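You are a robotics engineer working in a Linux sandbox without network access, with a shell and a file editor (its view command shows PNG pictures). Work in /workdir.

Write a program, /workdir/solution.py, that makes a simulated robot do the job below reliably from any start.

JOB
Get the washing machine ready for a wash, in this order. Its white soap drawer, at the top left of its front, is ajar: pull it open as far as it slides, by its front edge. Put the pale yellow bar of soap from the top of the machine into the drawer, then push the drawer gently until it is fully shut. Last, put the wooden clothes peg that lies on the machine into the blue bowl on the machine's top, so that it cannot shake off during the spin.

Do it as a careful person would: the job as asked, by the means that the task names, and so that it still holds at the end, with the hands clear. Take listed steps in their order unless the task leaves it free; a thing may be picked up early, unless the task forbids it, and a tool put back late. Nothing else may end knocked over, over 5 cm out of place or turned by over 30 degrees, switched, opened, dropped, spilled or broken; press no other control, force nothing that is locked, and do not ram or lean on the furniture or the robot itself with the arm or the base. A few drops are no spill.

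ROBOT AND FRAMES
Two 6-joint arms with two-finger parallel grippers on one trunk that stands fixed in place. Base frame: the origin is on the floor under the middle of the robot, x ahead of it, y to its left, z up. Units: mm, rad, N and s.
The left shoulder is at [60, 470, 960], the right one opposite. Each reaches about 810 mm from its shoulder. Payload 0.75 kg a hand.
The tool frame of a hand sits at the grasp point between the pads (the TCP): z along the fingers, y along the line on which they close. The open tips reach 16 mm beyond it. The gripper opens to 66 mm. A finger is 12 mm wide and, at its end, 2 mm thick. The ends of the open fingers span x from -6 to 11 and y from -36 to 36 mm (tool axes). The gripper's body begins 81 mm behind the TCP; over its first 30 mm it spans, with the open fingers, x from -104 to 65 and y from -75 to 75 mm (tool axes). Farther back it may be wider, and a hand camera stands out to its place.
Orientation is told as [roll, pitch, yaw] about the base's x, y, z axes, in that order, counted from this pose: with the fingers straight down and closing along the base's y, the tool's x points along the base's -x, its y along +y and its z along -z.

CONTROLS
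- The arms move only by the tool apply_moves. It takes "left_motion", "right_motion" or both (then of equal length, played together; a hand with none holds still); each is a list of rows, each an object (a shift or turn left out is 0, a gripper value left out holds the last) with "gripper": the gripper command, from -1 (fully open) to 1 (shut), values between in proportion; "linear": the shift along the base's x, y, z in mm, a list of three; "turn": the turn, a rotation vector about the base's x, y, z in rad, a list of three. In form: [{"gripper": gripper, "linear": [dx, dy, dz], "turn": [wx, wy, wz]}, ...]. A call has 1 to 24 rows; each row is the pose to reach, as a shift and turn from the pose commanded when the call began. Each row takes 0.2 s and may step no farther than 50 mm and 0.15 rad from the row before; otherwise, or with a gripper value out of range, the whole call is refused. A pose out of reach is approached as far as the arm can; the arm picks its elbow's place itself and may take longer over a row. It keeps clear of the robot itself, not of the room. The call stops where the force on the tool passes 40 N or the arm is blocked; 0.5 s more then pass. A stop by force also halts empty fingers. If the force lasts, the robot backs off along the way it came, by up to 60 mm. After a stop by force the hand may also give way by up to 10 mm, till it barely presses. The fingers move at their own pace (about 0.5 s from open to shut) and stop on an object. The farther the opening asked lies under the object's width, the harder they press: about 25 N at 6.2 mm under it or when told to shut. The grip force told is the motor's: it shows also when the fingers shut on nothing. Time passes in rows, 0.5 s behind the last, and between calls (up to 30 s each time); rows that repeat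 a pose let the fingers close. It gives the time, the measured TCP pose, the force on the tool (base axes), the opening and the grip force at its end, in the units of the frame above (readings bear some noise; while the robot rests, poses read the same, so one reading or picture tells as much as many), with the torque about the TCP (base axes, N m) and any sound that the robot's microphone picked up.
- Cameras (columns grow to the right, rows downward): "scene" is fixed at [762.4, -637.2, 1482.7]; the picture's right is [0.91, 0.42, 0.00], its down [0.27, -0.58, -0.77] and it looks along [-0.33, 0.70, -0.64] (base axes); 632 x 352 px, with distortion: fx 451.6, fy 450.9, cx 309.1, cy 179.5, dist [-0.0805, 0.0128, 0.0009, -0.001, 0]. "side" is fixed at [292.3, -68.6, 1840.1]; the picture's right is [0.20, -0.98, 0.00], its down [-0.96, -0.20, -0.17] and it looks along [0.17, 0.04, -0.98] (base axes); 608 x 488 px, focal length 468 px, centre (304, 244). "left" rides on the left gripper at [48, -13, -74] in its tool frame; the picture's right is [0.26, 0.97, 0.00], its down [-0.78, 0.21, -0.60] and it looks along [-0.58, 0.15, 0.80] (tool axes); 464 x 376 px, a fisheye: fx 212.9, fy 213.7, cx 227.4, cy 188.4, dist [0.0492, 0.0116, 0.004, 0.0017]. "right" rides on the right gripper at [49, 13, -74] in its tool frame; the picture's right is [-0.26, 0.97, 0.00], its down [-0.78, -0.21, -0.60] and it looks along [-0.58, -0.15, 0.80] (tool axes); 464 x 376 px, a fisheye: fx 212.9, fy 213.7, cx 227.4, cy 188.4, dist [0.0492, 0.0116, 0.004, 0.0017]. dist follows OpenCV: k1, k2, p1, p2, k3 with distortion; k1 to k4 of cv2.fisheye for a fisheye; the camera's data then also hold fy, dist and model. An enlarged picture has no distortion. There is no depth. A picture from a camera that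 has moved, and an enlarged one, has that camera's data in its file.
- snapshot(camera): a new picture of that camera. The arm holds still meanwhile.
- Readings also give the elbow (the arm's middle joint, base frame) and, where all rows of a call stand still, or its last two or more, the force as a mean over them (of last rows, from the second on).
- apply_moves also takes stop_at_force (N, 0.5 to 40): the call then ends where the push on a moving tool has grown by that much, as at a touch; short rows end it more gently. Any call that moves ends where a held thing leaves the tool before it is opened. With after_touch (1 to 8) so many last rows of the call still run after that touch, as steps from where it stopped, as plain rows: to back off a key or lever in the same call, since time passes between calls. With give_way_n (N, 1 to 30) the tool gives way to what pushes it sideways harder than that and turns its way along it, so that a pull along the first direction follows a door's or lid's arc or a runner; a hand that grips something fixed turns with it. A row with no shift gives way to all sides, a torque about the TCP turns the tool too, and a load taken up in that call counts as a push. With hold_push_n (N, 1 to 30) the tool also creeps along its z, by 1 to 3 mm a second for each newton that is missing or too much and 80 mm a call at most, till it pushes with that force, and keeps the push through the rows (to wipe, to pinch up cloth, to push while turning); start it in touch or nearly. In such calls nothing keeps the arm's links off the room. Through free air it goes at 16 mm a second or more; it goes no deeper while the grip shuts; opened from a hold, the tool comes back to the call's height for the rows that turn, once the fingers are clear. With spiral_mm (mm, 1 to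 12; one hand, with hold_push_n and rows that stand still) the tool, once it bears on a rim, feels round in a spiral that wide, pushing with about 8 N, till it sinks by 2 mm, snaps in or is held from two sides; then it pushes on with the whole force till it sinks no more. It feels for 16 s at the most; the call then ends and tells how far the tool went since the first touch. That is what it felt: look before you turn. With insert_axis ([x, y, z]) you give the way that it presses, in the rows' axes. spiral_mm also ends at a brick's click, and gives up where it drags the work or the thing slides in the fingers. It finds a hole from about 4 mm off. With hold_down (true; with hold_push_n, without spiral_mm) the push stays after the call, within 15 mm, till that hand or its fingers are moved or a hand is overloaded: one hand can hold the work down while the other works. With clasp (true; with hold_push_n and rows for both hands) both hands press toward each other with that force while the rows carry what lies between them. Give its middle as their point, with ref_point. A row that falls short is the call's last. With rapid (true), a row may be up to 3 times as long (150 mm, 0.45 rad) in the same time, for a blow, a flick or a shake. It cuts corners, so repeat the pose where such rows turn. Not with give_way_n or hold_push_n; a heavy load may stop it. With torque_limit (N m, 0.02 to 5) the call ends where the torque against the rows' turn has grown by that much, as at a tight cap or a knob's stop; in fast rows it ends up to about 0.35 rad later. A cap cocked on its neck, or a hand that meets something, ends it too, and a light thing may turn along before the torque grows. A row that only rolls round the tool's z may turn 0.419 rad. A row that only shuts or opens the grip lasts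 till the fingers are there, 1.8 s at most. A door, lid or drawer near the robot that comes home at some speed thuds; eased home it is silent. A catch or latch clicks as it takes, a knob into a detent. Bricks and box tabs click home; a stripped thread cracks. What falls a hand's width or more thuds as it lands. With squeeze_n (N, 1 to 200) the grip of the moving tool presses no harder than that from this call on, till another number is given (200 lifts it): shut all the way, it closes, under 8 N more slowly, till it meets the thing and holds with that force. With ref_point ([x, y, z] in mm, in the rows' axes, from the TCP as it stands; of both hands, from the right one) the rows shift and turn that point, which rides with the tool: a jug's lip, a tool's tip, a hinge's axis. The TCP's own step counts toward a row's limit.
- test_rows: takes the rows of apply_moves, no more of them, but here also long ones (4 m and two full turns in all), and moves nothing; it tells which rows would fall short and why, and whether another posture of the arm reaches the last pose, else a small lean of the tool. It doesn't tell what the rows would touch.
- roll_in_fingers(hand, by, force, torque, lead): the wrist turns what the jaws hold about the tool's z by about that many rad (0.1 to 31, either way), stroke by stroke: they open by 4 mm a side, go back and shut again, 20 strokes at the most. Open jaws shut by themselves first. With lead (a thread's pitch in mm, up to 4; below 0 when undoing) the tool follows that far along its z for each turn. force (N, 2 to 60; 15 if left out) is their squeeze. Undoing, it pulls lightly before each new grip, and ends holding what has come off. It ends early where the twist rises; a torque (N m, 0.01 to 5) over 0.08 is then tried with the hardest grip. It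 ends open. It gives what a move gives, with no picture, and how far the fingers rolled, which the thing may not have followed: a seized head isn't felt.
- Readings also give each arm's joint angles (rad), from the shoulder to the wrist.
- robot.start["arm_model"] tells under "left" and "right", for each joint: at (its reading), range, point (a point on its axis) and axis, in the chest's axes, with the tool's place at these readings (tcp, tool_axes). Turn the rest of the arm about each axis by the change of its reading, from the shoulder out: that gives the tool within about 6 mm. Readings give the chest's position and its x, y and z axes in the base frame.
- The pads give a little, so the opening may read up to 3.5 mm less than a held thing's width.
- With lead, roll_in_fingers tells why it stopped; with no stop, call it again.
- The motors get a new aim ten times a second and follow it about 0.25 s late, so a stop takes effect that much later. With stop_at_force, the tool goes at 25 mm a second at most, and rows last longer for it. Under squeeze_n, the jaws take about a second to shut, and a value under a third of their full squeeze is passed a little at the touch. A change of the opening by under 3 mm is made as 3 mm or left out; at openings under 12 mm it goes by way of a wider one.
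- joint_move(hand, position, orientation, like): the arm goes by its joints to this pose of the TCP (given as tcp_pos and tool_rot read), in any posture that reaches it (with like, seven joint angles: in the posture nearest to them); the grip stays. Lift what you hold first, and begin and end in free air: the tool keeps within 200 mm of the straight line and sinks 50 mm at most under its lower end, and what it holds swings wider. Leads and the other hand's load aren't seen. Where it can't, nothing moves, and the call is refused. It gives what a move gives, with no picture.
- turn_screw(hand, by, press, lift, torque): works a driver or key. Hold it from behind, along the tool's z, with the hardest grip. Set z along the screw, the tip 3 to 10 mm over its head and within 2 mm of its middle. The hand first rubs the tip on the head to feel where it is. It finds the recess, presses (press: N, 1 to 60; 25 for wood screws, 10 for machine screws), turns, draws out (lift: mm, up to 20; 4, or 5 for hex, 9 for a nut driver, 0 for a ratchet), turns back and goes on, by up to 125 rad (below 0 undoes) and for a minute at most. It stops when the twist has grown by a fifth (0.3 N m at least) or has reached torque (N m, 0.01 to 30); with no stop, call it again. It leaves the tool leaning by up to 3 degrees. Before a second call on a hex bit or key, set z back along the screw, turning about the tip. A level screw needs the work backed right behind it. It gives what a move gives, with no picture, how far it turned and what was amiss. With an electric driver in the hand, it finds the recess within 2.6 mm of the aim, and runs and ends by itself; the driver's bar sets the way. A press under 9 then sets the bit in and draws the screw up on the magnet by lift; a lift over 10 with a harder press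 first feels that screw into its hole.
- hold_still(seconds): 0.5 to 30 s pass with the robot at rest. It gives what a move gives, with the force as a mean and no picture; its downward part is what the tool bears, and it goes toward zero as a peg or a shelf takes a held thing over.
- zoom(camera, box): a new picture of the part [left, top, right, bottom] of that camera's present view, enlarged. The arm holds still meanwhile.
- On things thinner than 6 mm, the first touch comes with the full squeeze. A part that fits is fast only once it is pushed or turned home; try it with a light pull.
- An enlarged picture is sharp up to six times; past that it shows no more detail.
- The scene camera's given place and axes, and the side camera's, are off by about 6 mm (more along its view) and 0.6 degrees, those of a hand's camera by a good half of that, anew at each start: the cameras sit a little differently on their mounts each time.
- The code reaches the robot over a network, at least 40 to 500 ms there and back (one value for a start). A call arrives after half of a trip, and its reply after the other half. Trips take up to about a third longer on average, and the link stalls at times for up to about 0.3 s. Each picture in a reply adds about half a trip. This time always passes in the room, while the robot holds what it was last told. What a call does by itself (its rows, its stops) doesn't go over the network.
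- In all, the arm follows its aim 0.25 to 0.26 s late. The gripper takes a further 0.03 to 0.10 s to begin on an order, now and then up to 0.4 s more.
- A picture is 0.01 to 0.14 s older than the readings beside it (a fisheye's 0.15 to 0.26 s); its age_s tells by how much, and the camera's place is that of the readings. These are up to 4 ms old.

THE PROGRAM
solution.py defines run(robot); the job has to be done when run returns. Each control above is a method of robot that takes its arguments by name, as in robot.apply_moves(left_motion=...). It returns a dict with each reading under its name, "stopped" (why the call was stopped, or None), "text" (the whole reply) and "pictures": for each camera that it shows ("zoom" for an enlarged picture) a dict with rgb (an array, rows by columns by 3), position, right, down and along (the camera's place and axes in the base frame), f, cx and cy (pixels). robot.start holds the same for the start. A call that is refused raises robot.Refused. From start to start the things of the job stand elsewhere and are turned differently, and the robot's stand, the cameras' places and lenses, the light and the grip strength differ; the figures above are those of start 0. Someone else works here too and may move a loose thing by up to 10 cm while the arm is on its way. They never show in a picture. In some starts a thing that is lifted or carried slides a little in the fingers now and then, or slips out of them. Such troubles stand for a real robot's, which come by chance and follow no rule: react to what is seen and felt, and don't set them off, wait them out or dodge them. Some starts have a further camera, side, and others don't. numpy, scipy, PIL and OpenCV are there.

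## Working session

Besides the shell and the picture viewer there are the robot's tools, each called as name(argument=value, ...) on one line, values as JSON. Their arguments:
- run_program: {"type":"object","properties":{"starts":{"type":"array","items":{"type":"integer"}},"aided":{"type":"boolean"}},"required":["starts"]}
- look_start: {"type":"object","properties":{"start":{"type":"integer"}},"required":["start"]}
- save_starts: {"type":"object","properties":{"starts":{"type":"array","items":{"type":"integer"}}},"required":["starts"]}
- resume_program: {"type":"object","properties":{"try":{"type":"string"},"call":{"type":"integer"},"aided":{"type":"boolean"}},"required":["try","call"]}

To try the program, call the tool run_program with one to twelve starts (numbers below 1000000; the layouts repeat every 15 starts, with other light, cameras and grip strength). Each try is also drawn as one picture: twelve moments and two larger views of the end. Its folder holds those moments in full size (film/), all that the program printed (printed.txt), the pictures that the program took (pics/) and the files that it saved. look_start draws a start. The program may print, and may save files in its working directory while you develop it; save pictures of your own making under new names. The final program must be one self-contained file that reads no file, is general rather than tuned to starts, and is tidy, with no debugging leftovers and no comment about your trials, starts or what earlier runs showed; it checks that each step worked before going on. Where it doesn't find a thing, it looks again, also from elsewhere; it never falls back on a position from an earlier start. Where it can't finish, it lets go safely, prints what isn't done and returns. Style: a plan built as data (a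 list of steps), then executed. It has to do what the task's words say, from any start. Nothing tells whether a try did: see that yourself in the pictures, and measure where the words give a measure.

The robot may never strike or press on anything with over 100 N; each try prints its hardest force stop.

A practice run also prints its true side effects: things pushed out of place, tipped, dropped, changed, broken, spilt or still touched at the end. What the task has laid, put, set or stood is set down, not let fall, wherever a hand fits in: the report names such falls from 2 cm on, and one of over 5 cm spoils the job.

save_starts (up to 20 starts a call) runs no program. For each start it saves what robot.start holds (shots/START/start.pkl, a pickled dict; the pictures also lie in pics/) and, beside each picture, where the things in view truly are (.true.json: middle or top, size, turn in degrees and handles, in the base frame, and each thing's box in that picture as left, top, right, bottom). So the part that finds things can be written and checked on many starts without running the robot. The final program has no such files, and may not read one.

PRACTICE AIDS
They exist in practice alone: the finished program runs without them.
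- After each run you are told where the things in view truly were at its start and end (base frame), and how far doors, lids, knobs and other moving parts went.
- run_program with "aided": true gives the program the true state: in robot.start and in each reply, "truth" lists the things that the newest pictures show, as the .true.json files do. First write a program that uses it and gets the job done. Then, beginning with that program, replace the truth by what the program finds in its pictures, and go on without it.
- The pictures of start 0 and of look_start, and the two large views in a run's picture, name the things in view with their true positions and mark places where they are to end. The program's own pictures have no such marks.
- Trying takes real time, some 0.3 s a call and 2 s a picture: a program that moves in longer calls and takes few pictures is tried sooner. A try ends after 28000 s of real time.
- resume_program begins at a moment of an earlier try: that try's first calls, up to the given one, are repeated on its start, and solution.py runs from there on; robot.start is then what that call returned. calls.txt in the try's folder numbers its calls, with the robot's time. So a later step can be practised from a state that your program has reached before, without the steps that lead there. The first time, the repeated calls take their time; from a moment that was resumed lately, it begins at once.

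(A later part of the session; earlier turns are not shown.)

```bash
cd /workdir/src; cat d_find.py e_world.py
```

```text
# ---------------------------------------------------------------- finding things

def guess_machine(views, count=4):
    """Likely x, y and yaw of the machine, best first: where a white box fits the views (in the base frame)."""
    x, y, yaw = combinations(np.arange(240, 700, 20), np.arange(-260, 500, 20), np.radians(np.arange(-60, 61, 5)))
    frames = shift(x, y) @ spin("z", yaw)
    up, front, left, right = np.array([(0, 0, 1), (-1, 0, 0), (0, 1, 0), (0, -1, 0)], float)
    edges = (((0, 0, TOP), (0, -WIDTH, TOP), up, front), ((0, 0, TOP), (450, 0, TOP), up, left),
             ((0, -WIDTH, TOP), (450, -WIDTH, TOP), up, right), ((0, 0, TOP), (16, 0, 300), front, left))
    top = np.stack(combinations((40, 200, 400), -np.linspace(40, WIDTH - 40, 5), (TOP,)), 1)
    score = np.zeros(len(frames))
    for view in views:
        grey = view.rgb.min(2)
        white = np.clip((grey / np.percentile(grey[view.blind == 0], 97) - 0.35) / 0.3, 0, 1)
        eyes = carry(inverse(frames), view.eye)

        def whiteness(points):
            pixels = view.project(carry(frames, points))
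            return np.where(sample(view.blind, pixels) > 0, np.nan, sample(white, pixels))

        score += 0.5 * np.nansum(whiteness(top) - 0.7, 1)
        for start, end, face, other in edges:
            points = np.linspace(start, end, 11)[1:-1]
            outward = unit(np.cross(np.subtract(end, start), points - eyes))
            outward *= np.sign(outward @ (face + other))[..., None]
            stands_out = ((eyes - points) @ face > 0) != ((eyes - points) @ other > 0)
            for gap in (10, 30):
                score += np.nansum(stands_out * (whiteness(points - gap * outward) - whiteness(points + gap * outward)), 1) / 2
    guesses = []
    for _ in range(count):
        best = score.argmax()
        guesses.append((x[best], y[best], yaw[best]))
        score[(np.hypot(x - x[best], y - y[best]) < 70) & (abs(yaw - yaw[best]) < 0.25)] = -np.inf
    return guesses


def tints(view):
    """For each thing, an image that is near 1 on its colour and near 0 on white.

    "lit soap" also takes in the faces of the soap on which the room casts a warmer light.
    """
    red, green, blue = view.colours()
    yellow, orange, warm = (green - blue) / (green + 0.1), (red - green) / (red + 0.1), (red - blue) / (red + 0.1)
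    lemon = (2 * green - red - blue) / (green + 0.1)
    images = {"soap": np.minimum(lemon / 0.19, warm / 0.3),
              "lit soap": np.min([yellow / 0.26, (yellow - orange) / 0.06, (0.55 - yellow) / 0.12], 0).clip(0, 1.1),
              "peg": np.min([warm / 0.4, orange / 0.18, 2.2 - lemon / 0.07], 0),
              "bowl": (blue - np.maximum(red, green)) / (blue + 0.1) / 0.25,
              "iron": (np.minimum(green, blue) - red) / (green + 0.1) / 0.25}
    return {name: np.clip(image, 0, 1.5) for name, image in images.items()}


# A thing's frame lies at its middle, with x along its length and z up.
Thing = namedtuple("Thing", "name frame size")
# A place where a thing may lie: its height, its ranges of x and y, and how much the thing may tilt there.
Support = namedtuple("Support", "height x y tilt")
ON_TOP = Support(TOP, (0, 460), (-WIDTH, 0), 0.015)
SIZES = {"soap": (SOAP, (SOAP[0], SOAP[2], SOAP[1]), (SOAP[1], SOAP[2], SOAP[0])),
         "peg": (PEG,), "bowl": ((2 * BOWL_RADIUS, 2 * BOWL_RADIUS, BOWL_HEIGHT),)}
CHAMFER = {"soap": 5, "peg": 0}


def ring(radius, height, count):
    angles = np.linspace(0, 2 * np.pi, count, endpoint=False)
    return np.stack([radius * np.cos(angles), radius * np.sin(angles), np.full(count, height)], 1)


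def vertices(thing):
    """Corners of the soap or the peg in its own frame."""
    halves = np.divide(thing.size, 2) - 0.4 - CHAMFER[thing.name] * (1 - np.eye(3))
    return np.unique(np.vstack([corners(-half, half) for half in halves]), axis=0)


def lie_alike(first, second):
    """Whether two sightings of a thing agree."""
    between = inverse(first.frame) @ second.frame
    aligned = first.name == "bowl" or abs(between[0, 0]) > np.cos(0.25)
    return first.size == second.size and length(between[:3, 3]) < 18 and aligned


def hull_outline(points, eye):
    """Points, tangents and outward normals of a convex body's silhouette."""
    rays = points - eye
    axis = unit(rays.mean(0))
    across = unit(np.cross(axis, rays[0]))
    flat = rays @ np.transpose([across, np.cross(axis, across)]) / (rays @ axis)[:, None]
    loop = points[cv2.convexHull(flat.astype(np.float32), returnPoints=False).ravel()]
    parts = []
    for start, end in zip(loop, np.roll(loop, -1, 0)):
        normal, count = unit(np.cross(end - start, start - eye)), 1 + int(length(end - start) / 3)
        parts += [np.r_[start + (end - start) * (i + 0.5) / count, unit(end - start), normal * np.sign(normal @ start)]
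                  for i in range(count)]
    return np.split(np.array(parts), 3, axis=1)


def thing_outline(thing):
    """The outline function of a thing; for the bowl, the line where its white inside meets the blue rim."""
    def outline(eye, _):
        if thing.name == "bowl":
            points = ring(BOWL_RADIUS - 4.5, BOWL_HEIGHT / 2 - 2.5, 60)
            tangents = unit(np.cross((0, 0, 1), points))
            outward = unit(np.cross(tangents, points - eye))
            outward *= -np.sign((outward * points * (1, 1, 0)).sum(1))[:, None]
        else:
            points, tangents, outward = hull_outline(vertices(thing), eye)
        return points, tangents, outward, np.zeros(len(points))
    return outline


def probes(name, size):
    """Points that show the thing's colour from any side, and points around it that do not."""
    if name == "bowl":
        return ring(BOWL_RADIUS - 2, BOWL_HEIGHT / 2 - 2, 20), ring(BOWL_RADIUS - 22, BOWL_HEIGHT / 2 - 2, 8)
    if name == "peg":
        return (np.stack(combinations(np.linspace(-32, 32, 7), (-3.5, 3.5), (1,)), 1),
                np.stack(combinations(np.linspace(-28, 28, 4), (-19, 19), (0,)), 1))
    half = np.divide(size, 2)
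    return (np.stack(combinations(*(np.array([-1, 0, 1]) * (reach - 4) for reach in half)), 1),
            np.stack(combinations((-half[0] - 30, half[0] + 30), (-half[1] - 30, half[1] + 30), (0,)), 1))


def fill_fork(view, tint, peg):
    """The tint with the gap between the legs of this peg filled in, and the peg centred on that shape."""
    near = (view.cover(carry(peg.frame, corners((-64, -14, -5), (64, 14, 5))), 1) > 0) & (view.blind == 0)
    if near.sum() < 1000:
        return tint, peg
    mask = np.uint8(near & (tint > 0.5 * np.percentile(tint[near], 96)))
    _, labels, stats, _ = cv2.connectedComponentsWithStats(mask)
    large = 1 + np.flatnonzero(stats[1:, cv2.CC_STAT_AREA] > 0.03 * mask.sum())
    if not len(large):
        return tint, peg
    pixels = np.argwhere(np.isin(labels, large))[:, ::-1]
    cv2.fillConvexPoly(mask, cv2.convexHull(pixels.astype(np.int32)), 1)
    along = carry(inverse(peg.frame), view.on_plane(pixels, peg.frame[2, 3]))[:, 0]
    centred = peg._replace(frame=peg.frame @ shift(x=(along.min() + along.max()) / 2))
    return cv2.GaussianBlur(np.float32(mask), (0, 0), 0.8), centred


def fit_thing(view, tint, thing, pivot, spread, reach):
    """Refine a thing's pose on its edges; returns it and a mark from 0 to 1 for how well they were found."""
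    pixels = np.clip(reach * view.focal[0] / length(thing.frame[:3, 3] - view.eye), 3, 30)
    reaches = [max(3, int(pixels * share)) for share in (1, 0.7, 0.5, 0.3, 0, 0)]
    fit = align(view, tint, thing_outline(thing), thing.frame, pivot, np.diag(np.square([*spread, 1])), reaches, 0.1)
    return thing._replace(frame=fit.frame), fit.found.mean() * min(0.55 + fit.seen / 2, 1) if fit.seen > 0.35 else 0


def find_thing(view, name, size, supports):
    """The thing as it lies on one of the supports and a mark for the fit, which is 0 if it is not seen."""
    images, fits = tints(view), [(None, 0)]
    tint = others = images[name]
    if name == "peg":
        # Floor, furniture and shaded sides of things are brown, too: it has to lie on white.
        ground = np.uint8(view.area((2, DEPTH), (3 - WIDTH, -3), TOP))
        for z, x, y, _ in supports[1:]:
            ground |= view.cover(corners(*zip(x, y, (z, z + 20))))
        view, others = copy(view), np.max(list(images.values()), 0)
        view.blind = view.blind | (cv2.erode(ground, np.ones((3, 3))) == 0)
    own, others = (np.where(view.blind > 0, 0.25, np.minimum(cv2.dilate(image, np.ones((2, 2))), 1)) for image in (tint, others))
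    seeds = cv2.dilate(tint * (view.blind == 0), np.ones((7, 7)))
    yaws = np.zeros(1) if name == "bowl" else np.radians(np.arange(0, 180, 9))
    for support in supports:
        x, y = combinations(*(np.arange(low + 4, high - 3, 4) for low, high in (support.x, support.y)))
        centres = np.stack([x, y, np.full(x.shape, support.height + size[2] / 2)], 1)
        if name != "bowl":
            strength = sample(seeds, view.project(centres))
            centres = centres[np.argsort(-strength)[:min(1500, (strength > 0.35).sum())]]
        if not len(centres):
            continue
        inside, around = (sample(image, view.project(centres[:, None, None] + carry(spin("z", yaws), points))).mean(-1)
                          for image, points in zip((own, others), probes(name, size)))
        score = inside - 0.8 * around
        for _ in range(3):
            place, turn = np.unravel_index(score.argmax(), score.shape)
            if score[place, turn] < 0.25:
                break
            guess = Thing(name, shift(*centres[place]) @ spin("z", yaws[turn]), size)
            spread = (8, 8, max(2 * (name == "soap"), 1.5 * view.doubt) + 20 * support.tilt, support.tilt, support.tilt, 0.25)
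            edges, guess = fill_fork(view, tint, guess) if name == "peg" else (images.get("lit " + name, tint), guess)
            fits.append(fit_thing(view, edges, guess, shift(*guess.frame[:3, 3]), spread, 11))
            if fits[-1][1] > 0.85:
                break
            score[np.ix_(length(centres - centres[place]) < 25, np.cos(2 * (yaws - yaws[turn])) > 0.5)] = 0
    thing, quality = max(fits, key=lambda fit: fit[1])
    return thing, quality * (quality > 0.55)


def find_iron(view):
    """Low and high x, y of what a camera in front of the iron sees of it, or None."""
    images = tints(view)
    mask = (images["iron"] > 0.5) & (images["bowl"] < 0.5 * images["iron"]) & (view.blind == 0)
    mask = mask & view.cover(corners((0, -WIDTH, TOP), (DEPTH, 0, TOP + 60)))
    mask = cv2.morphologyEx(mask, cv2.MORPH_OPEN, np.ones((3, 3)))
    _, labels, stats, _ = cv2.connectedComponentsWithStats(mask)
    large = 1 + np.flatnonzero(stats[1:, cv2.CC_STAT_AREA] > max(60, 0.2 * mask.sum()))
    if not len(large):
        return None
    points = view.on_plane(np.argwhere(np.isin(labels, large))[:, ::-1], TOP + 12)[:, :2]
    front = np.percentile(points[:, 0], 0.5)
    left, right = np.percentile(points[points[:, 0] < front + 110, 1], (99.5, 0.5))
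    return np.array([(front, right), (front + 120, left)]) if view.eye[0] < front - 100 else None


# ---------------------------------------------------------------- what is known

class World:
    """Where the machine, the drawer, the things and the hands are, kept up to date from pictures.

    One Kalman filter holds the machine's x, y, z and yaw and, for each arm, the offsets of its six
    joint readings and a shift of its tool.
    """

    PART = {"left": slice(4, 13), "right": slice(13, 22)}
    ARM_SPREAD = (0.012, 0.01, 0.01, 0.04, 0.03, 0.03, 3, 3, 3)
    ARM_DRIFT = np.array([0.002, 0.002, 0.002, 0.012, 0.008, 0.012, 1.5, 1.5, 1.5])

    def __init__(self, arms, pictures):
        self.arms = arms
        self.given_mount = {hand: inverse(forward(hand, arms[hand].joints)) @ picture_pose(pictures[hand]) for hand in HANDS}
        self.mount = dict(self.given_mount)
        self.finger_pictures = {hand: [] for hand in HANDS}
        self.things, self.iron = {}, None
        self.assume(0, 0, 0)

    def assume(self, x, y, yaw):
        """Start afresh from a guess of the machine's place."""
        self.state = np.r_[x, y, 0, yaw, np.zeros(18)]
        self.covariance = np.diag(np.square([25, 25, 1.5, 0.06, *self.ARM_SPREAD * 2]))
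        self.last_joints = {hand: self.arms[hand].joints for hand in HANDS}
        self.fixed_cameras = {}
        self.drawer = TRAVEL / 5

    @property
    def machine(self):
        return shift(*self.state[:3]) @ spin("z", self.state[3])

    def tool(self, hand, joints=None):
        """True pose of the tool at these joint readings, by default the present ones."""
        errors = self.state[self.PART[hand]]
        joints = self.arms[hand].joints if joints is None else joints
        return inverse(self.machine) @ shift(*errors[6:]) @ forward(hand, joints + errors[:6])

    def joints_for(self, hand, tool):
        """Joint readings at which the tool truly has this pose, and the wrist's distance from the shoulder."""
        errors = self.state[self.PART[hand]]
        joints, span = solve(hand, shift(*-errors[6:]) @ self.machine @ tool)
        return joints - errors[:6], span

    def view(self, camera, picture):
        """A view with its camera where it is expected and the arms masked out."""
        view = View(picture, self.fixed_cameras.get(camera, inverse(self.machine) @ picture_pose(picture)))
        if camera in HANDS:
            view.frame = self.tool(camera) @ self.mount[camera]
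            for piece in finger_slices(self.arms[camera].opening):
                view.blind |= view.cover(carry(self.tool(camera), piece), 4)
        for hand in set(HANDS) - {camera}:
            chain = [SHOULDERS[hand]] + [frame[:3, 3] for frame in links(hand, self.arms[hand].joints)]
            balls = np.vstack([np.linspace(a, b, 8) for a, b in zip(chain, chain[1:])])
            view.hide_balls(carry(inverse(self.machine), balls), [50] * 16 + [50, 60, 100, 100, 90, 60, 45, 40])
        return view

    def calibrate_mount(self, hand, picture):
        """Refine the place of a hand's camera from all its pictures of the open fingers."""
        pictures = self.finger_pictures[hand]
        if self.arms[hand].opening > WIDEST - 0.6 and len(pictures) < 8:
            pictures.append(picture["rgb"][..., 0].astype(np.float32))
            red = cv2.GaussianBlur(np.mean(pictures, 0), (0, 0), 0.8)
            mount = shift(*mount_error(View(picture, self.given_mount[hand]), red)) @ self.given_mount[hand]
            shifts = np.arange(len(self.state))[self.PART[hand]][6:]
            self.covariance[shifts, shifts] += length(mount[:3, 3] - self.mount[hand][:3, 3]) ** 2
            self.mount[hand] = mount

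    def sensitivity(self, camera, point):
        """How a point riding with the camera shifts and turns in the machine's frame as the state changes."""
        slopes = np.zeros((6, len(self.state)))
        back = self.machine[:3, :3].T
        slopes[:3, :3], slopes[:, 3] = -back, (point[1], -point[0], 0, 0, 0, -1)
        if camera in HANDS:
            tool = self.tool(camera)
            nudged = self.tool(camera, self.arms[camera].joints + 1e-4 * np.eye(6))
            columns = [np.r_[carry(other @ inverse(tool), point)[0] - point, turn_between(tool, other)] for other in nudged]
            slopes[:, self.PART[camera]] = np.c_[np.transpose(columns) / 1e-4, np.r_[back, np.zeros((3, 3))]]
        return slopes

    def past_things(self, view):
        """The view with the bowl and the iron masked out, as they may hide the top's edges."""
        view = copy(view)
        if "bowl" in self.things:
            rim = self.things["bowl"].frame[:3, 3] + ring(BOWL_RADIUS, BOWL_HEIGHT / 2, 12)
            view.blind = view.blind | view.cover(np.vstack([rim, rim - (0, 0, BOWL_HEIGHT / 2)]), 3)
        if self.iron is not None:
            view.blind = view.blind | view.cover(corners((*self.iron[0], TOP), (*self.iron[1], TOP + IRON_HEIGHT / 2)))
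        return view

    def register(self, camera, view, drawer_spread=1.0, drawers=()):
        """Fit the view to the machine's edges and learn from it; returns the fit, or None if it is poor."""
        in_hand = camera in HANDS
        if in_hand:
            joints, part = self.arms[camera].joints, self.PART[camera]
            moved = min(length(joints - self.last_joints[camera]), 1.5)
            self.covariance[part, part] += np.diag(self.ARM_DRIFT ** 2) * (0.05 + moved)
            self.last_joints[camera] = joints
        point = self.tool(camera)[:3, 3] if in_hand else view.eye
        slopes = self.sensitivity(camera, point)
        noise = np.square([0.5] * 3 + [0.004] * 3 if in_hand else [6] * 3 + [0.011] * 3)
        expected = slopes @ self.covariance @ slopes.T + np.diag(noise)
        if camera in self.fixed_cameras:
            expected = np.diag(np.square([1] * 3 + [0.001] * 3))
        covariance = np.diag([0] * 6 + [drawer_spread ** 2]) + np.pad(expected, (0, 1))
        image, open_view = view.colours().min(0), self.past_things(view)
        reaches = (36, 26, 18, 12, 8, 5, 3, 3) if in_hand else (16, 12, 8, 5, 3, 3)
        fits = [(align(open_view, image, lambda eye, slide, start=start: machine_outline(eye, start + slide), np.eye(4),
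                       shift(*point), covariance, reaches, 0.06), start) for start in (self.drawer, *drawers)]
        fit, start = max(fits, key=lambda pair: (3 * pair[0].found - 2).sum())
        error = -fit.change[:6]
        needed = min(2 + 0.5 * len(fit.found), 25 + 0.3 * len(fit.found))
        if fit.found.sum() < max(needed, 6) or error @ np.linalg.solve(expected, error) > 40:
            view.doubt = np.sqrt(expected[2, 2])
            return None
        view.doubt = np.sqrt(fit.covariance[2, 2])
        if camera not in self.fixed_cameras:
            gain = self.covariance @ slopes.T @ np.linalg.inv(expected)
            self.state += gain @ error
            self.covariance -= gain @ (expected - fit.covariance[:6, :6]) @ gain.T
        if in_hand:
            view.frame = self.tool(camera) @ self.mount[camera]
        else:
            view.frame = self.fixed_cameras.setdefault(camera, inverse(fit.frame) @ view.frame)
        if shows_drawer(fit):
            self.drawer = float(np.clip(start + fit.change[6], 0, TRAVEL))
        return fit

    def locate_machine(self, pictures):
        """Settle on the guess of the machine's place whose edges fit the pictures best; returns the views that fit."""
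        def trial(guess):
            self.assume(*guess)
            pairs = []
            for camera in cameras:
                view = self.view(camera, pictures[camera])
                pairs.append((view, self.register(camera, view, 8)))
            return [(view, fit) for view, fit in pairs if fit]

        cameras = sorted(pictures, key=lambda camera: (camera in HANDS, camera != "side"))
        self.assume(0, 0, 0)
        guesses = guess_machine([self.view(camera, pictures[camera]) for camera in cameras])
        best = max(guesses, key=lambda guess: sum((2 * fit.found - 1) @ (1 + 2 * fit.slides) for _, fit in trial(guess)))
        pairs = trial(best)
        return [view for view, _ in pairs] if len(pairs) > 1 and any(shows_drawer(fit) for _, fit in pairs) else []

    def spot(self, views, name, supports=(ON_TOP,), sizes=None):
        """Look for a thing and note the sighting that the views agree on best, of those the sharpest."""
        sightings = [(*find_thing(view, name, size, supports), view) for view in views for size in sizes or SIZES[name]]
        sightings = [sighting for sighting in sightings if sighting[1] and not self.at_iron(sighting[0].frame)]

        def backing(sighting):
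            thing, _, view = sighting
            agreed = sum(quality for other, quality, _ in sightings
                         if other.size == thing.size and length((other.frame - thing.frame)[:3, 3]) < 22)
            return agreed + 0.4 * (thing.size == SOAP) + 0.05 * view.focal[0] / length(thing.frame[:3, 3] - view.eye)

        if sightings:
            thing = max(sightings, key=backing)[0]
            self.things[name] = thing._replace(frame=level(thing.frame)) if thing.frame[2, 2] > 0.995 else thing
        return bool(sightings)

    def at_iron(self, frame):
        return self.iron is not None and frame[0, 3] > self.iron[0, 0] - 20 and self.iron[0, 1] - 20 < frame[1, 3] < self.iron[1, 1] + 20

    def spot_iron(self, views):
        extents = np.array([extent for extent in map(find_iron, views) if extent is not None])
        if len(extents):
            self.iron = np.array([extents[:, 0].min(0), extents[:, 1].max(0)])


def shows_drawer(fit):
    return fit is not None and fit.slides.sum() >= 12 and fit.found[fit.slides].mean() > 0.6


def level(frame):
    return shift(*frame[:3, 3]) @ spin("z", np.arctan2(frame[1, 0], frame[0, 0]))
```

```bash
cd /workdir/src; cat f_plan.py g_move.py
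```

```text
# ---------------------------------------------------------------- planning

UP = np.array([0, 0, 1.0])
HAND_BOXES = (((-30, -75, -115), (30, 75, -81)), ((-110, -25, -150), (-30, 25, -84)),
              ((25, -33, -105), (68, 33, -66)), ((-35, -35, -230), (35, 35, -115)))
FURNITURE = (((0, -WIDTH, 0), (DEPTH, 0, TOP)), (DIAL.low, DIAL.high),
             ((-30, -1300, 0), (600, -625, 875)), ((50, -1300, 0), (600, -690, 1100)))
DRAWER_PARTS = (Box((-2, -213, 727), (16.5, -2.5, 821), 0, True), LIP,
                Box((16.5, SOAP_BAY[1], 735), (230, -10, 812), 0, True),
                Box((16.5, -197.5, 735), (230, SOAP_BAY[0], 812), 0, True))
JOINT_LIMITS = np.array([(-3, -1.2, 0.2, -1.4, 0.3, -2.9), (3, 1.75, 2.6, 1.4, 2.1, 2.9)])
RELAY_COST = 1.5

# opening, release: of the fingers as they approach and let go; gap: under their tips;
# roll, skew: the most that they may be off square; offsets: from the thing's middle, where they may take it.
Handling = namedtuple("Handling", "opening release gap roll skew offsets")
HANDLING = {"soap": Handling(WIDEST, WIDEST, 9, 0.36, 0.16, (-9, 0, 9)),
            "peg": Handling(46, 22, 0, 0.2, 0.4, (-25, -13, 0, 13, 25))}


def hand_pose(x, y, z, yaw=0, lean=0, roll=0):
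    """The tool with its fingertips at a point. It points down, then by lean along its yaw and by roll to the left."""
    return shift(x, y, z) @ spin("z", yaw) @ spin("y", -lean) @ spin("x", roll) @ DOWN @ shift(*-TIP)


def edge_points(low, high, spacing):
    grid = np.stack(combinations(*(np.linspace(a, b, 2 + int((b - a) / spacing)) for a, b in zip(low, high))), 1)
    return grid[((grid == low) | (grid == high)).sum(1) > 1]


def thing_points(thing):
    """Points on a thing's edges."""
    half = np.divide(thing.size, 2) - 0.5 * CHAMFER[thing.name]
    return edge_points(-half, half, 20)


def hand_points(opening, rough=False):
    """Points on a hand's edges, in the tool frame."""
    fingers = np.unique(np.vstack([piece[:4] if rough else piece for piece in finger_slices(opening)]), axis=0)
    return np.vstack([fingers] + [edge_points(*box, 55 if rough else 25) for box in HAND_BOXES])


def box_distance(points, low, high):
    excess = np.maximum(low - points, points - high)
    return length(np.maximum(excess, 0)) + np.minimum(excess.max(-1), 0)


def bowl_floor(radius):
    """Height of the bowl's inside at this distance from its middle."""
    return TOP + 49 - np.sqrt(np.maximum(42 ** 2 - np.maximum(radius - 22, 0) ** 2, 0))


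def bowl_distance(points, bowl):
    radius, height = length(points[..., :2] - bowl.frame[:2, 3]), points[..., 2]
    outside = length(np.maximum(np.stack([radius - BOWL_RADIUS, height - TOP - BOWL_HEIGHT], -1), 0))
    hollow = 42 - np.hypot(np.maximum(radius - 22, 0), np.maximum(TOP + 49 - height, 0))
    return np.where(hollow > 0, np.hypot(hollow, outside), np.where(outside > 0, outside, -3))


def gaps(world, points, ignore):
    """How far points are from the nearest obstacle; ignore names things, the "drawer" or the "furniture"."""
    boxes = [(inverse(world.machine), *TABLE)]
    if "furniture" not in ignore:
        boxes += [(np.eye(4), *box) for box in FURNITURE]
    if "drawer" not in ignore:
        boxes += [(np.eye(4), *slid(part, world.drawer)) for part in DRAWER_PARTS]
    if world.iron is not None:
        boxes += [(np.eye(4), (*world.iron[0] + inset, TOP), (*world.iron[1] - inset, TOP + height))
                  for inset, height in ((0, IRON_HEIGHT / 2), (25, IRON_HEIGHT))]
    things = [thing for name, thing in world.things.items() if name not in ignore]
    boxes += [(thing.frame, -np.divide(thing.size, 2) - 4, np.divide(thing.size, 2) + 4)
              for thing in things if thing.name != "bowl"]
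    flat = points.reshape(-1, 3)
    nearest, axes = np.full(len(flat), 40.0), flat.T.copy()
    for frame, low, high in boxes:
        hull = carry(frame, corners(low, high))[..., None]
        near = np.flatnonzero(((axes > hull.min(0) - 40) & (axes < hull.max(0) + 40)).all(0))
        nearest[near] = np.minimum(nearest[near], box_distance(carry(inverse(frame), flat[near]), low, high))
    for bowl in (thing for thing in things if thing.name == "bowl"):
        room = bowl_distance(flat, bowl)
        nearest = np.min([nearest, room, 2 * room - 8], 0)
    return nearest.reshape(points.shape[:-1])


def crowding(world, tools, points, ignore=(), spare=0):
    """Cost of tool poses for coming near obstacles; points far from the fingertips need more room."""
    lever = length(points - TIP)
    wanted = np.minimum(0.2 * np.maximum(lever - abs(points[:, 1]) * (points[:, 2] > -20), 0), 12 + 0.06 * lever) + spare
    room = gaps(world, carry(tools, points), ignore)
    return (np.maximum(wanted - room, 0).max(-1) / 6) ** 2 + 3 * np.maximum(-1 - room.min(-1), 0)


def strain(world, hand, tools):
    """Cost of tool poses, and of the way up from them, for stretching the arm; infinite where it cannot take them."""
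    joints, span = world.joints_for(hand, tools)
    possible = ((joints > JOINT_LIMITS[0]) & (joints < JOINT_LIMITS[1])).all(-1) & (span < LONGEST - 2)
    wrist = tools[..., 2, 3] - HAND * tools[..., 2, 2] - SHOULDERS[hand][2]
    span = span + 40 * np.maximum(wrist + 20, 0) / span
    cost = (np.maximum(span - 560, 0) / 25) ** 2 + (np.maximum(span - 580, 0) / 8) ** 2 + 0.02 * joints[..., 5] ** 2
    return np.where(possible, cost, np.inf)


def cheapest(costs, surcharge, limit=14.0):
    """Index and total cost of the best choice; surcharge(indices) is worked out only for promising ones."""
    order = np.argsort(costs)
    best, first, size = None, 0, 8
    while first < len(order) and costs[order[first]] < limit:
        chosen = order[first:first + size]
        chosen = chosen[costs[chosen] < limit]
        totals = costs[chosen] + surcharge(chosen)
        if totals.min() < limit:
            best, limit = chosen[totals.argmin()], totals.min()
        first, size = first + size, min(2 * size, 128)
    return best, np.inf if best is None else limit


def best_sequence(world, sequences, costs, opening, ignore):
    """The hand and the sequence of tool poses that suit best."""
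    points = hand_points(opening)
    totals = np.concatenate([costs + strain(world, hand, sequences).max(1) for hand in HANDS])
    best, _ = cheapest(totals, lambda chosen: crowding(world, sequences[chosen % len(costs)], points, ignore).max(1), 30)
    if best is None:
        raise Trouble("no hand can get at the drawer")
    return HANDS[best // len(costs)], sequences[best % len(costs)]


def plan_pull(world):
    """Poses that put one finger behind the drawer's front and pull it out: look, above, in, upright, end."""
    side, y, lean, tilt = combinations((-1, 1), (-46, -68, -90, -133, -176), (-0.3, -0.15, 0, 0.15, 0.3), (0.3, 0.4))
    back = PANEL.high[0] - world.drawer
    x, z = back + 10.5 - 22 * np.cos(tilt), 804 - 22 * np.sin(tilt)
    sequences = np.stack([hand_pose(*place, side * np.pi / 2, lean, -side * angle) for place, angle in (
        ((x - 15, y, z + 95), tilt), ((x, y, z + 42), tilt), ((x, y, z), tilt),
        ((back - 32, y, 803), 0.05), ((PANEL.low[0] + 9 - TRAVEL, y, 803), 0.05))], 1)
    costs = 4 * lean ** 2 + 3 * (tilt - 0.3) + 0.3 * (y != -68)
    return best_sequence(world, sequences, costs, 44, ("drawer", "furniture"))


def plan_push(world):
    """Poses that push the drawer's front with the shut fingers: above, before it, nearly home, home."""
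    y, yaw, first, last = combinations((-50, -107, -165), np.linspace(-0.9, 0.9, 7), (0.15, 0.35, 0.55), (0.55, 0.7))
    front = PANEL.low[0] - 4
    first = last + (first - last) * min(world.drawer / 120, 1)
    sequences = np.stack([hand_pose(front - away, y, z, yaw, lean) for away, z, lean in (
        (world.drawer + 18, 890, first), (world.drawer + 18, 803, first), (15, 803, last), (0, 803, last))], 1)
    costs = 0.5 * yaw ** 2 + 0.1 * (y != -107) + abs(last - first)
    return best_sequence(world, sequences, costs, 0, ("drawer",))


def grips(thing):
    """Tool poses in the frame of a thing that lies on a level place, and their costs."""
    handling = HANDLING[thing.name]
    lean, roll, offset = combinations(np.linspace(-1.05, 1.05, 15), np.linspace(-1, 1, 5 if thing.name == "soap" else 3),
                                      handling.offsets)
    tools = hand_pose(offset, 0, 0, 0, lean, roll * handling.roll)
    lowest = carry(tools, np.vstack(finger_slices(handling.opening)))[..., 2].min(1)
    gap = max(handling.gap, thing.size[2] - 26) * (1 - 0.5 * abs(roll))
    return shift(z=gap - lowest - thing.size[2] / 2) @ tools, 0.5 * lean ** 2 + 2 * roll ** 2 + (offset / 0.33 / thing.size[0]) ** 2


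def soap_rests(world, soap, hand):
    """Poses of the soap on the floor of its bay, and their costs."""
    x, side, tilt, roll = combinations((-110, -92), (-1, 1), np.linspace(-0.5, 0.5, 11), (-0.15, 0, 0.15))
    frames = shift(x, np.mean(SOAP_BAY)) @ spin("z", side * np.pi / 2) @ spin("y", tilt) @ spin("x", roll)
    lowest = carry(frames, vertices(soap))[..., 2].min(1)
    return shift(z=TRAY_FLOOR - lowest) @ frames, (tilt / 0.25) ** 2 + 20 * roll ** 2


def peg_rests(world, peg, hand):
    """Poses of the peg on the bowl's inside or, if need be, just above it, and their costs."""
    middle = world.things["bowl"].frame[:2, 3]
    away = middle - carry(inverse(world.machine), SHOULDERS[hand])[0, :2]
    x, flip, yaw, tilt, lift = combinations(np.arange(-28, 25, 4), (0, np.pi), (-0.8, -0.3, 0, 0.3, 0.8),
                                            np.linspace(-0.96, 0.96, 33), (0, 4, 9))
    frames = shift(x) @ spin("z", flip + yaw) @ spin("y", tilt)
    points = carry(frames, vertices(peg))
    radius = length(points[..., :2])
    height = (bowl_floor(radius) - points[..., 2]).max(1) + lift
    drop = height - TOP - 15  # by which its middle sinks when it is let go
    costs = (drop / 20) ** 2 + 0.8 * np.clip(drop - 15, 0, 9) + 0.15 * lift
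    frames = shift(*middle, height) @ spin("z", np.arctan2(away[1], away[0])) @ frames
    keep = (drop < 35) & (radius.max(1) < 56)
    return frames[keep], costs[keep]


GOALS = {"soap": soap_rests, "peg": peg_rests}


def relay_rests(world, thing):
    """Free poses on the top, from where the thing can be taken anew; the second half are the first turned round."""
    x, y = combinations((45, 70, 100, 135), -np.arange(45, 400, 30))
    room = gaps(world, np.stack([x, y, np.full(x.shape, TOP + 10)], 1)[:, None] + ring(45, 0, 12), (thing.name, "furniture"))
    bowl = length(np.stack([x, y], 1) - world.things["bowl"].frame[:2, 3])
    yaw, place = combinations(np.radians(np.arange(0, 360, 22.5)), np.flatnonzero((room.min(1) > 12) & (bowl > 130)))
    return shift(x[place], y[place], TOP + thing.size[2] / 2) @ spin("z", yaw)


class Transfer:
    """Chooses how to take a thing and where to put it: at its goal, or on the top for a better grip."""

    def __init__(self, world, name, relay_cost):
        self.world, self.name, self.size = world, name, world.things[name].size
        thing = world.things[name]
        self.grips, self.grip_costs = grips(thing)
        self.holding = hand_points(thing.size[1] + 8)
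        self.relays = relay_rests(world, thing)
        self.relay_costs = np.full(len(self.relays), np.inf)
        self.onward = {}
        for hand in HANDS:
            goals = GOALS[name](world, thing, hand)
            self.onward[hand] = np.array([self.best_of(hand, grip, *goals)[1] for grip in self.grips])
        if len(self.relays):
            tools = self.relays[:, None] @ self.grips
            there = {hand: strain(world, hand, tools) for hand in HANDS}
            fair, points = np.minimum(*there.values()) < 4, hand_points(HANDLING[name].opening, rough=True)
            crowded = np.full(fair.shape, np.inf)
            crowded[fair] = np.concatenate([crowding(world, part, points, (name,)) for part in np.array_split(tools[fair], 40)])
            there = {hand: there[hand] + crowded for hand in HANDS}
            near_edge = 0.02 * np.maximum(75 - abs(self.relays[:, :2, 3]), 0).sum(1)
            for _ in range(2):
                costs = np.min([(there[hand] + self.grip_costs + self.onward[hand]).min(1) for hand in HANDS], 0)
                self.relay_costs = relay_cost + near_edge + np.minimum(costs, np.roll(costs, len(costs) // 2))
                for hand in HANDS:
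                    self.onward[hand] = np.minimum(self.onward[hand], (there[hand] + self.relay_costs[:, None]).min(0))

    def best_of(self, hand, grip, rests, costs):
        tools = rests @ grip
        best, cost = cheapest(costs + strain(self.world, hand, tools),
                              lambda chosen: crowding(self.world, tools[chosen], self.holding, (self.name,)))
        return None if best is None else rests[best], cost

    def best_rest(self, hand, grip, near=None):
        """Where to put the thing as it is held, if need be close to a pose, and whether that is its goal."""
        goals = GOALS[self.name](self.world, self.world.things[self.name], hand)
        choices = []
        for rests, costs in (goals, (self.relays, self.relay_costs)):
            if near is not None:
                costs = costs + (length(rests[:, :3, 3] - near[:3, 3]) / 50) ** 2 + 2 * length(rests[:, :3, 0] - near[:3, 0]) ** 2
            choices.append(self.best_of(hand, grip, rests, costs))
        final = choices[0][1] <= choices[1][1]
        if choices[not final][0] is None:
            raise Trouble(f"the {self.name} cannot be put anywhere as it is held")
        return choices[not final][0], final

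    def best_pick(self):
        """The hand, the turn about the thing's upright axis and the grip with which to take it."""
        world, handling = self.world, HANDLING[self.name]
        flip, skew, grip = combinations((0, np.pi), np.linspace(-1, 1, 5), range(len(self.grips)))
        tips = shift(x=carry(self.grips, TIP)[grip, 0, 0])
        turns = spin("z", flip) @ tips @ spin("z", skew * handling.skew) @ inverse(tips)
        tools = world.things[self.name].frame @ turns @ self.grips[grip]
        costs = np.concatenate([0.8 * skew ** 2 + (self.grip_costs + self.onward[hand])[grip] + strain(world, hand, tools)
                                for hand in HANDS])
        approach, points = shift(z=np.array([0, -25, -60])), hand_points(handling.opening)
        best, self.cost = cheapest(costs, lambda chosen: crowding(
            world, tools[chosen % len(tools), None] @ approach, points, (self.name,)).max(1), 25)
        if best is None:
            raise Trouble(f"no hand can take the {self.name} where it lies")
        return HANDS[best // len(tools)], turns[best % len(tools)], self.grips[grip[best % len(tools)]]


# ---------------------------------------------------------------- moving and looking

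FREE, CARRY, NEAR, CREEP = 28, 16, 8, 3  # mm a row


def perch(hand, x=300, y=350, z=1150):
    """A base-frame pose out of the way, from where the hand's camera overlooks the space ahead."""
    side = 1 if hand == "left" else -1
    return hand_pose(x, side * y, z, -side * np.arctan2(y + 20, 700 - x), 0.6)


class Worker:
    """Moves the hands through the world and takes pictures of it."""

    def __init__(self, robot):
        self.robot = robot
        self.arms = {hand: Arm(robot, hand) for hand in HANDS}
        self.world = World(self.arms, robot.start["pictures"])
        self.cameras = list(robot.start["pictures"])
        self.hand = None  # the one at work; the other stays parked
        self.held = None  # the thing in it, with its frame given in the tool frame

    @property
    def tool(self):
        return self.world.tool(self.hand)

    def path(self, hand, start, target, speed):
        """Joint path on which the tool goes straight and turns as the joints would, easing in and out."""
        ends = np.array([start, self.world.joints_for(hand, target)[0]])
        places = forward(hand, ends)[:, :3, 3]
        rows = max(length(places[1] - places[0]), 250 * abs(ends[1] - ends[0]).max()) / speed
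        pace = np.ones(int(rows) + 2)
        pace[[0, -1]] = 0.5
        share = (np.cumsum(pace) / pace.sum())[:, None]
        tools = forward(hand, ends[0] + share * (ends[1] - ends[0]))
        tools[:, :3, 3] = places[0] + share * (places[1] - places[0])
        return solve(hand, tools)[0]

    def route(self, stops, speed):
        path = [self.arms[self.hand].aim]
        for stop in stops:
            leg = self.path(self.hand, path[-1], stop, speed)
            if abs(leg[-1] - path[-1]).max() > 0.003 or (stop is stops[-1] and len(path) == 1):
                path += list(leg)
        return np.array(path[1:])

    def holds(self, thing):
        return -6 < self.arms[self.hand].opening - thing.size[1] < 8

    def run(self, path, touching=False):
        """Follow a path; joint friction alone can stop a stretched arm, so it goes on while it makes headway."""
        arm, stops = self.arms[self.hand], 0
        while True:
            before = self.tool[:3, 3]
            stopped = arm.follow(path, touching)
            if self.held and not self.holds(self.held):
                name, self.held = self.held.name, None
                raise Trouble(f"the {name} slipped out of the fingers")
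            if touching or not stopped:
                return arm.follow(path[-1:]) if stops else stopped
            stops += 1
            if stops > 4 or (stops > 1 and length(self.tool[:3, 3] - before) < 2):
                raise Trouble(f"the {self.hand} arm was stopped by force")
            nearest = length(forward(self.hand, path)[:, :3, 3] - forward(self.hand, arm.joints)[:3, 3]).argmin()
            path = path[min(nearest + 1, len(path) - 1):]

    def glide(self, target, speed, touching=False):
        return self.run(self.route([target], speed), touching)

    def miss(self, target):
        """From the tool to the target, or to as near to it as the arm reaches."""
        return self.world.tool(self.hand, self.world.joints_for(self.hand, target)[0])[:3, 3] - self.tool[:3, 3]

    def descend(self, target, way=-UP, slack=7, press=0):
        """Get in line with a pose and go in to it in short stages; a touch is in order within the slack."""
        for _ in range(3):
            distance = (target - self.tool)[:3, 3] @ way
            if length(self.miss(shift(*-distance * way) @ target)) < 2.5 and length(turn_between(self.tool, target)) < 0.04:
                break
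            self.glide(shift(*(3 - distance) * way) @ target, NEAR)
        distance = (target - self.tool)[:3, 3] @ way
        for left in np.linspace(distance, 0, int(abs(distance) / 22) + 2)[1:]:
            stage = shift(*-left * way) @ target
            pressing = left == 0 and press > 0
            stopped = self.glide(shift(z=-press * pressing) @ stage, NEAR * (0.6 if pressing else 1), touching=pressing)
            if stopped or self.miss(stage) @ way > 7:
                if self.miss(target) @ way > slack:
                    raise Trouble(f"the {self.hand} hand met something on its way in")
                return

    def rise(self, height):
        self.glide(shift(z=height) @ self.tool, NEAR * 1.5)

    def over(self, tool, height):
        """The pose so much higher, drawn in where it would stretch the arm further."""
        poses = shift(z=np.array([0, height])) @ tool
        low, high = self.world.joints_for(self.hand, poses)[1]
        inward = unit((carry(inverse(self.world.machine), SHOULDERS[self.hand])[0] - tool[:3, 3]) * (1, 1, 0))
        return shift(*max(high - max(low - 5, 565), 0) * inward) @ poses[1]

    def travel(self, target, via=()):
        """Go to a pose by the lowest way that keeps clear of everything."""
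        points, ignore = hand_points(self.arms[self.hand].opening), ()
        if self.held:
            points, ignore = np.vstack([points, carry(self.held.frame, thing_points(self.held))]), (self.held.name,)
        start, best = self.tool, (np.inf, None)
        for height in (0, 900, 925, 950, 980, 1020, 1060, 1110):
            stops = [shift(z=max(height - stop[2, 3], 0)) @ stop for stop in (start, *via, target)]
            path = self.route(stops + [target], CARRY if self.held else FREE)
            costs = crowding(self.world, self.world.tool(self.hand, path), points, ignore, spare=12)
            cost = max(costs.max() - max(costs[0], costs[-1]), 0) + 0.05 * costs.sum() + 0.0002 * height
            if cost < best[0] - 0.1:
                best = cost, path
        self.run(best[1])

    def use(self, hand):
        """Park the hand at work, unless it is this one, and work with this one."""
        if self.hand not in (None, hand):
            self.travel(inverse(self.world.machine) @ perch(self.hand))
        self.hand = hand

    def set_fingers(self, opening):
        if abs(self.arms[self.hand].opening - opening) > 1:
            self.arms[self.hand].grip(opening)

    def picture(self, camera):
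        picture = self.robot.snapshot(camera=camera)["pictures"][camera]
        if camera in HANDS:
            self.world.calibrate_mount(camera, picture)
        return picture

    def look(self, camera, drawer_spread=1.0, drawers=()):
        """A new view, fitted to the machine, and that fit; a held thing is measured in it and masked."""
        view = self.world.view(camera, self.picture(camera))
        if self.held and camera == self.hand:
            if self.held.name == "soap":
                self.measure_held(view)
            view.blind |= view.cover(carry(self.tool @ self.held.frame, vertices(self.held)), 8)
        return view, self.world.register(camera, view, drawer_spread, drawers)

    def measure_held(self, view):
        """Find how the held thing sits between the fingertips, about which it may swing."""
        tool, tint = self.tool, tints(view)["lit soap"]
        fits = [fit_thing(view, tint, self.held._replace(frame=tool @ shift(*TIP) @ spin("y", swing) @ shift(*-TIP) @ self.held.frame),
                          tool @ shift(*TIP), (5, 1.5, 5, 0.1, 0.15, 0.08), 10) for swing in (0, -0.25, 0.25)]
        thing, quality = max(fits, key=lambda fit: fit[1])
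        if quality > 0.6:
            self.held = thing._replace(frame=inverse(tool) @ thing.frame)
```

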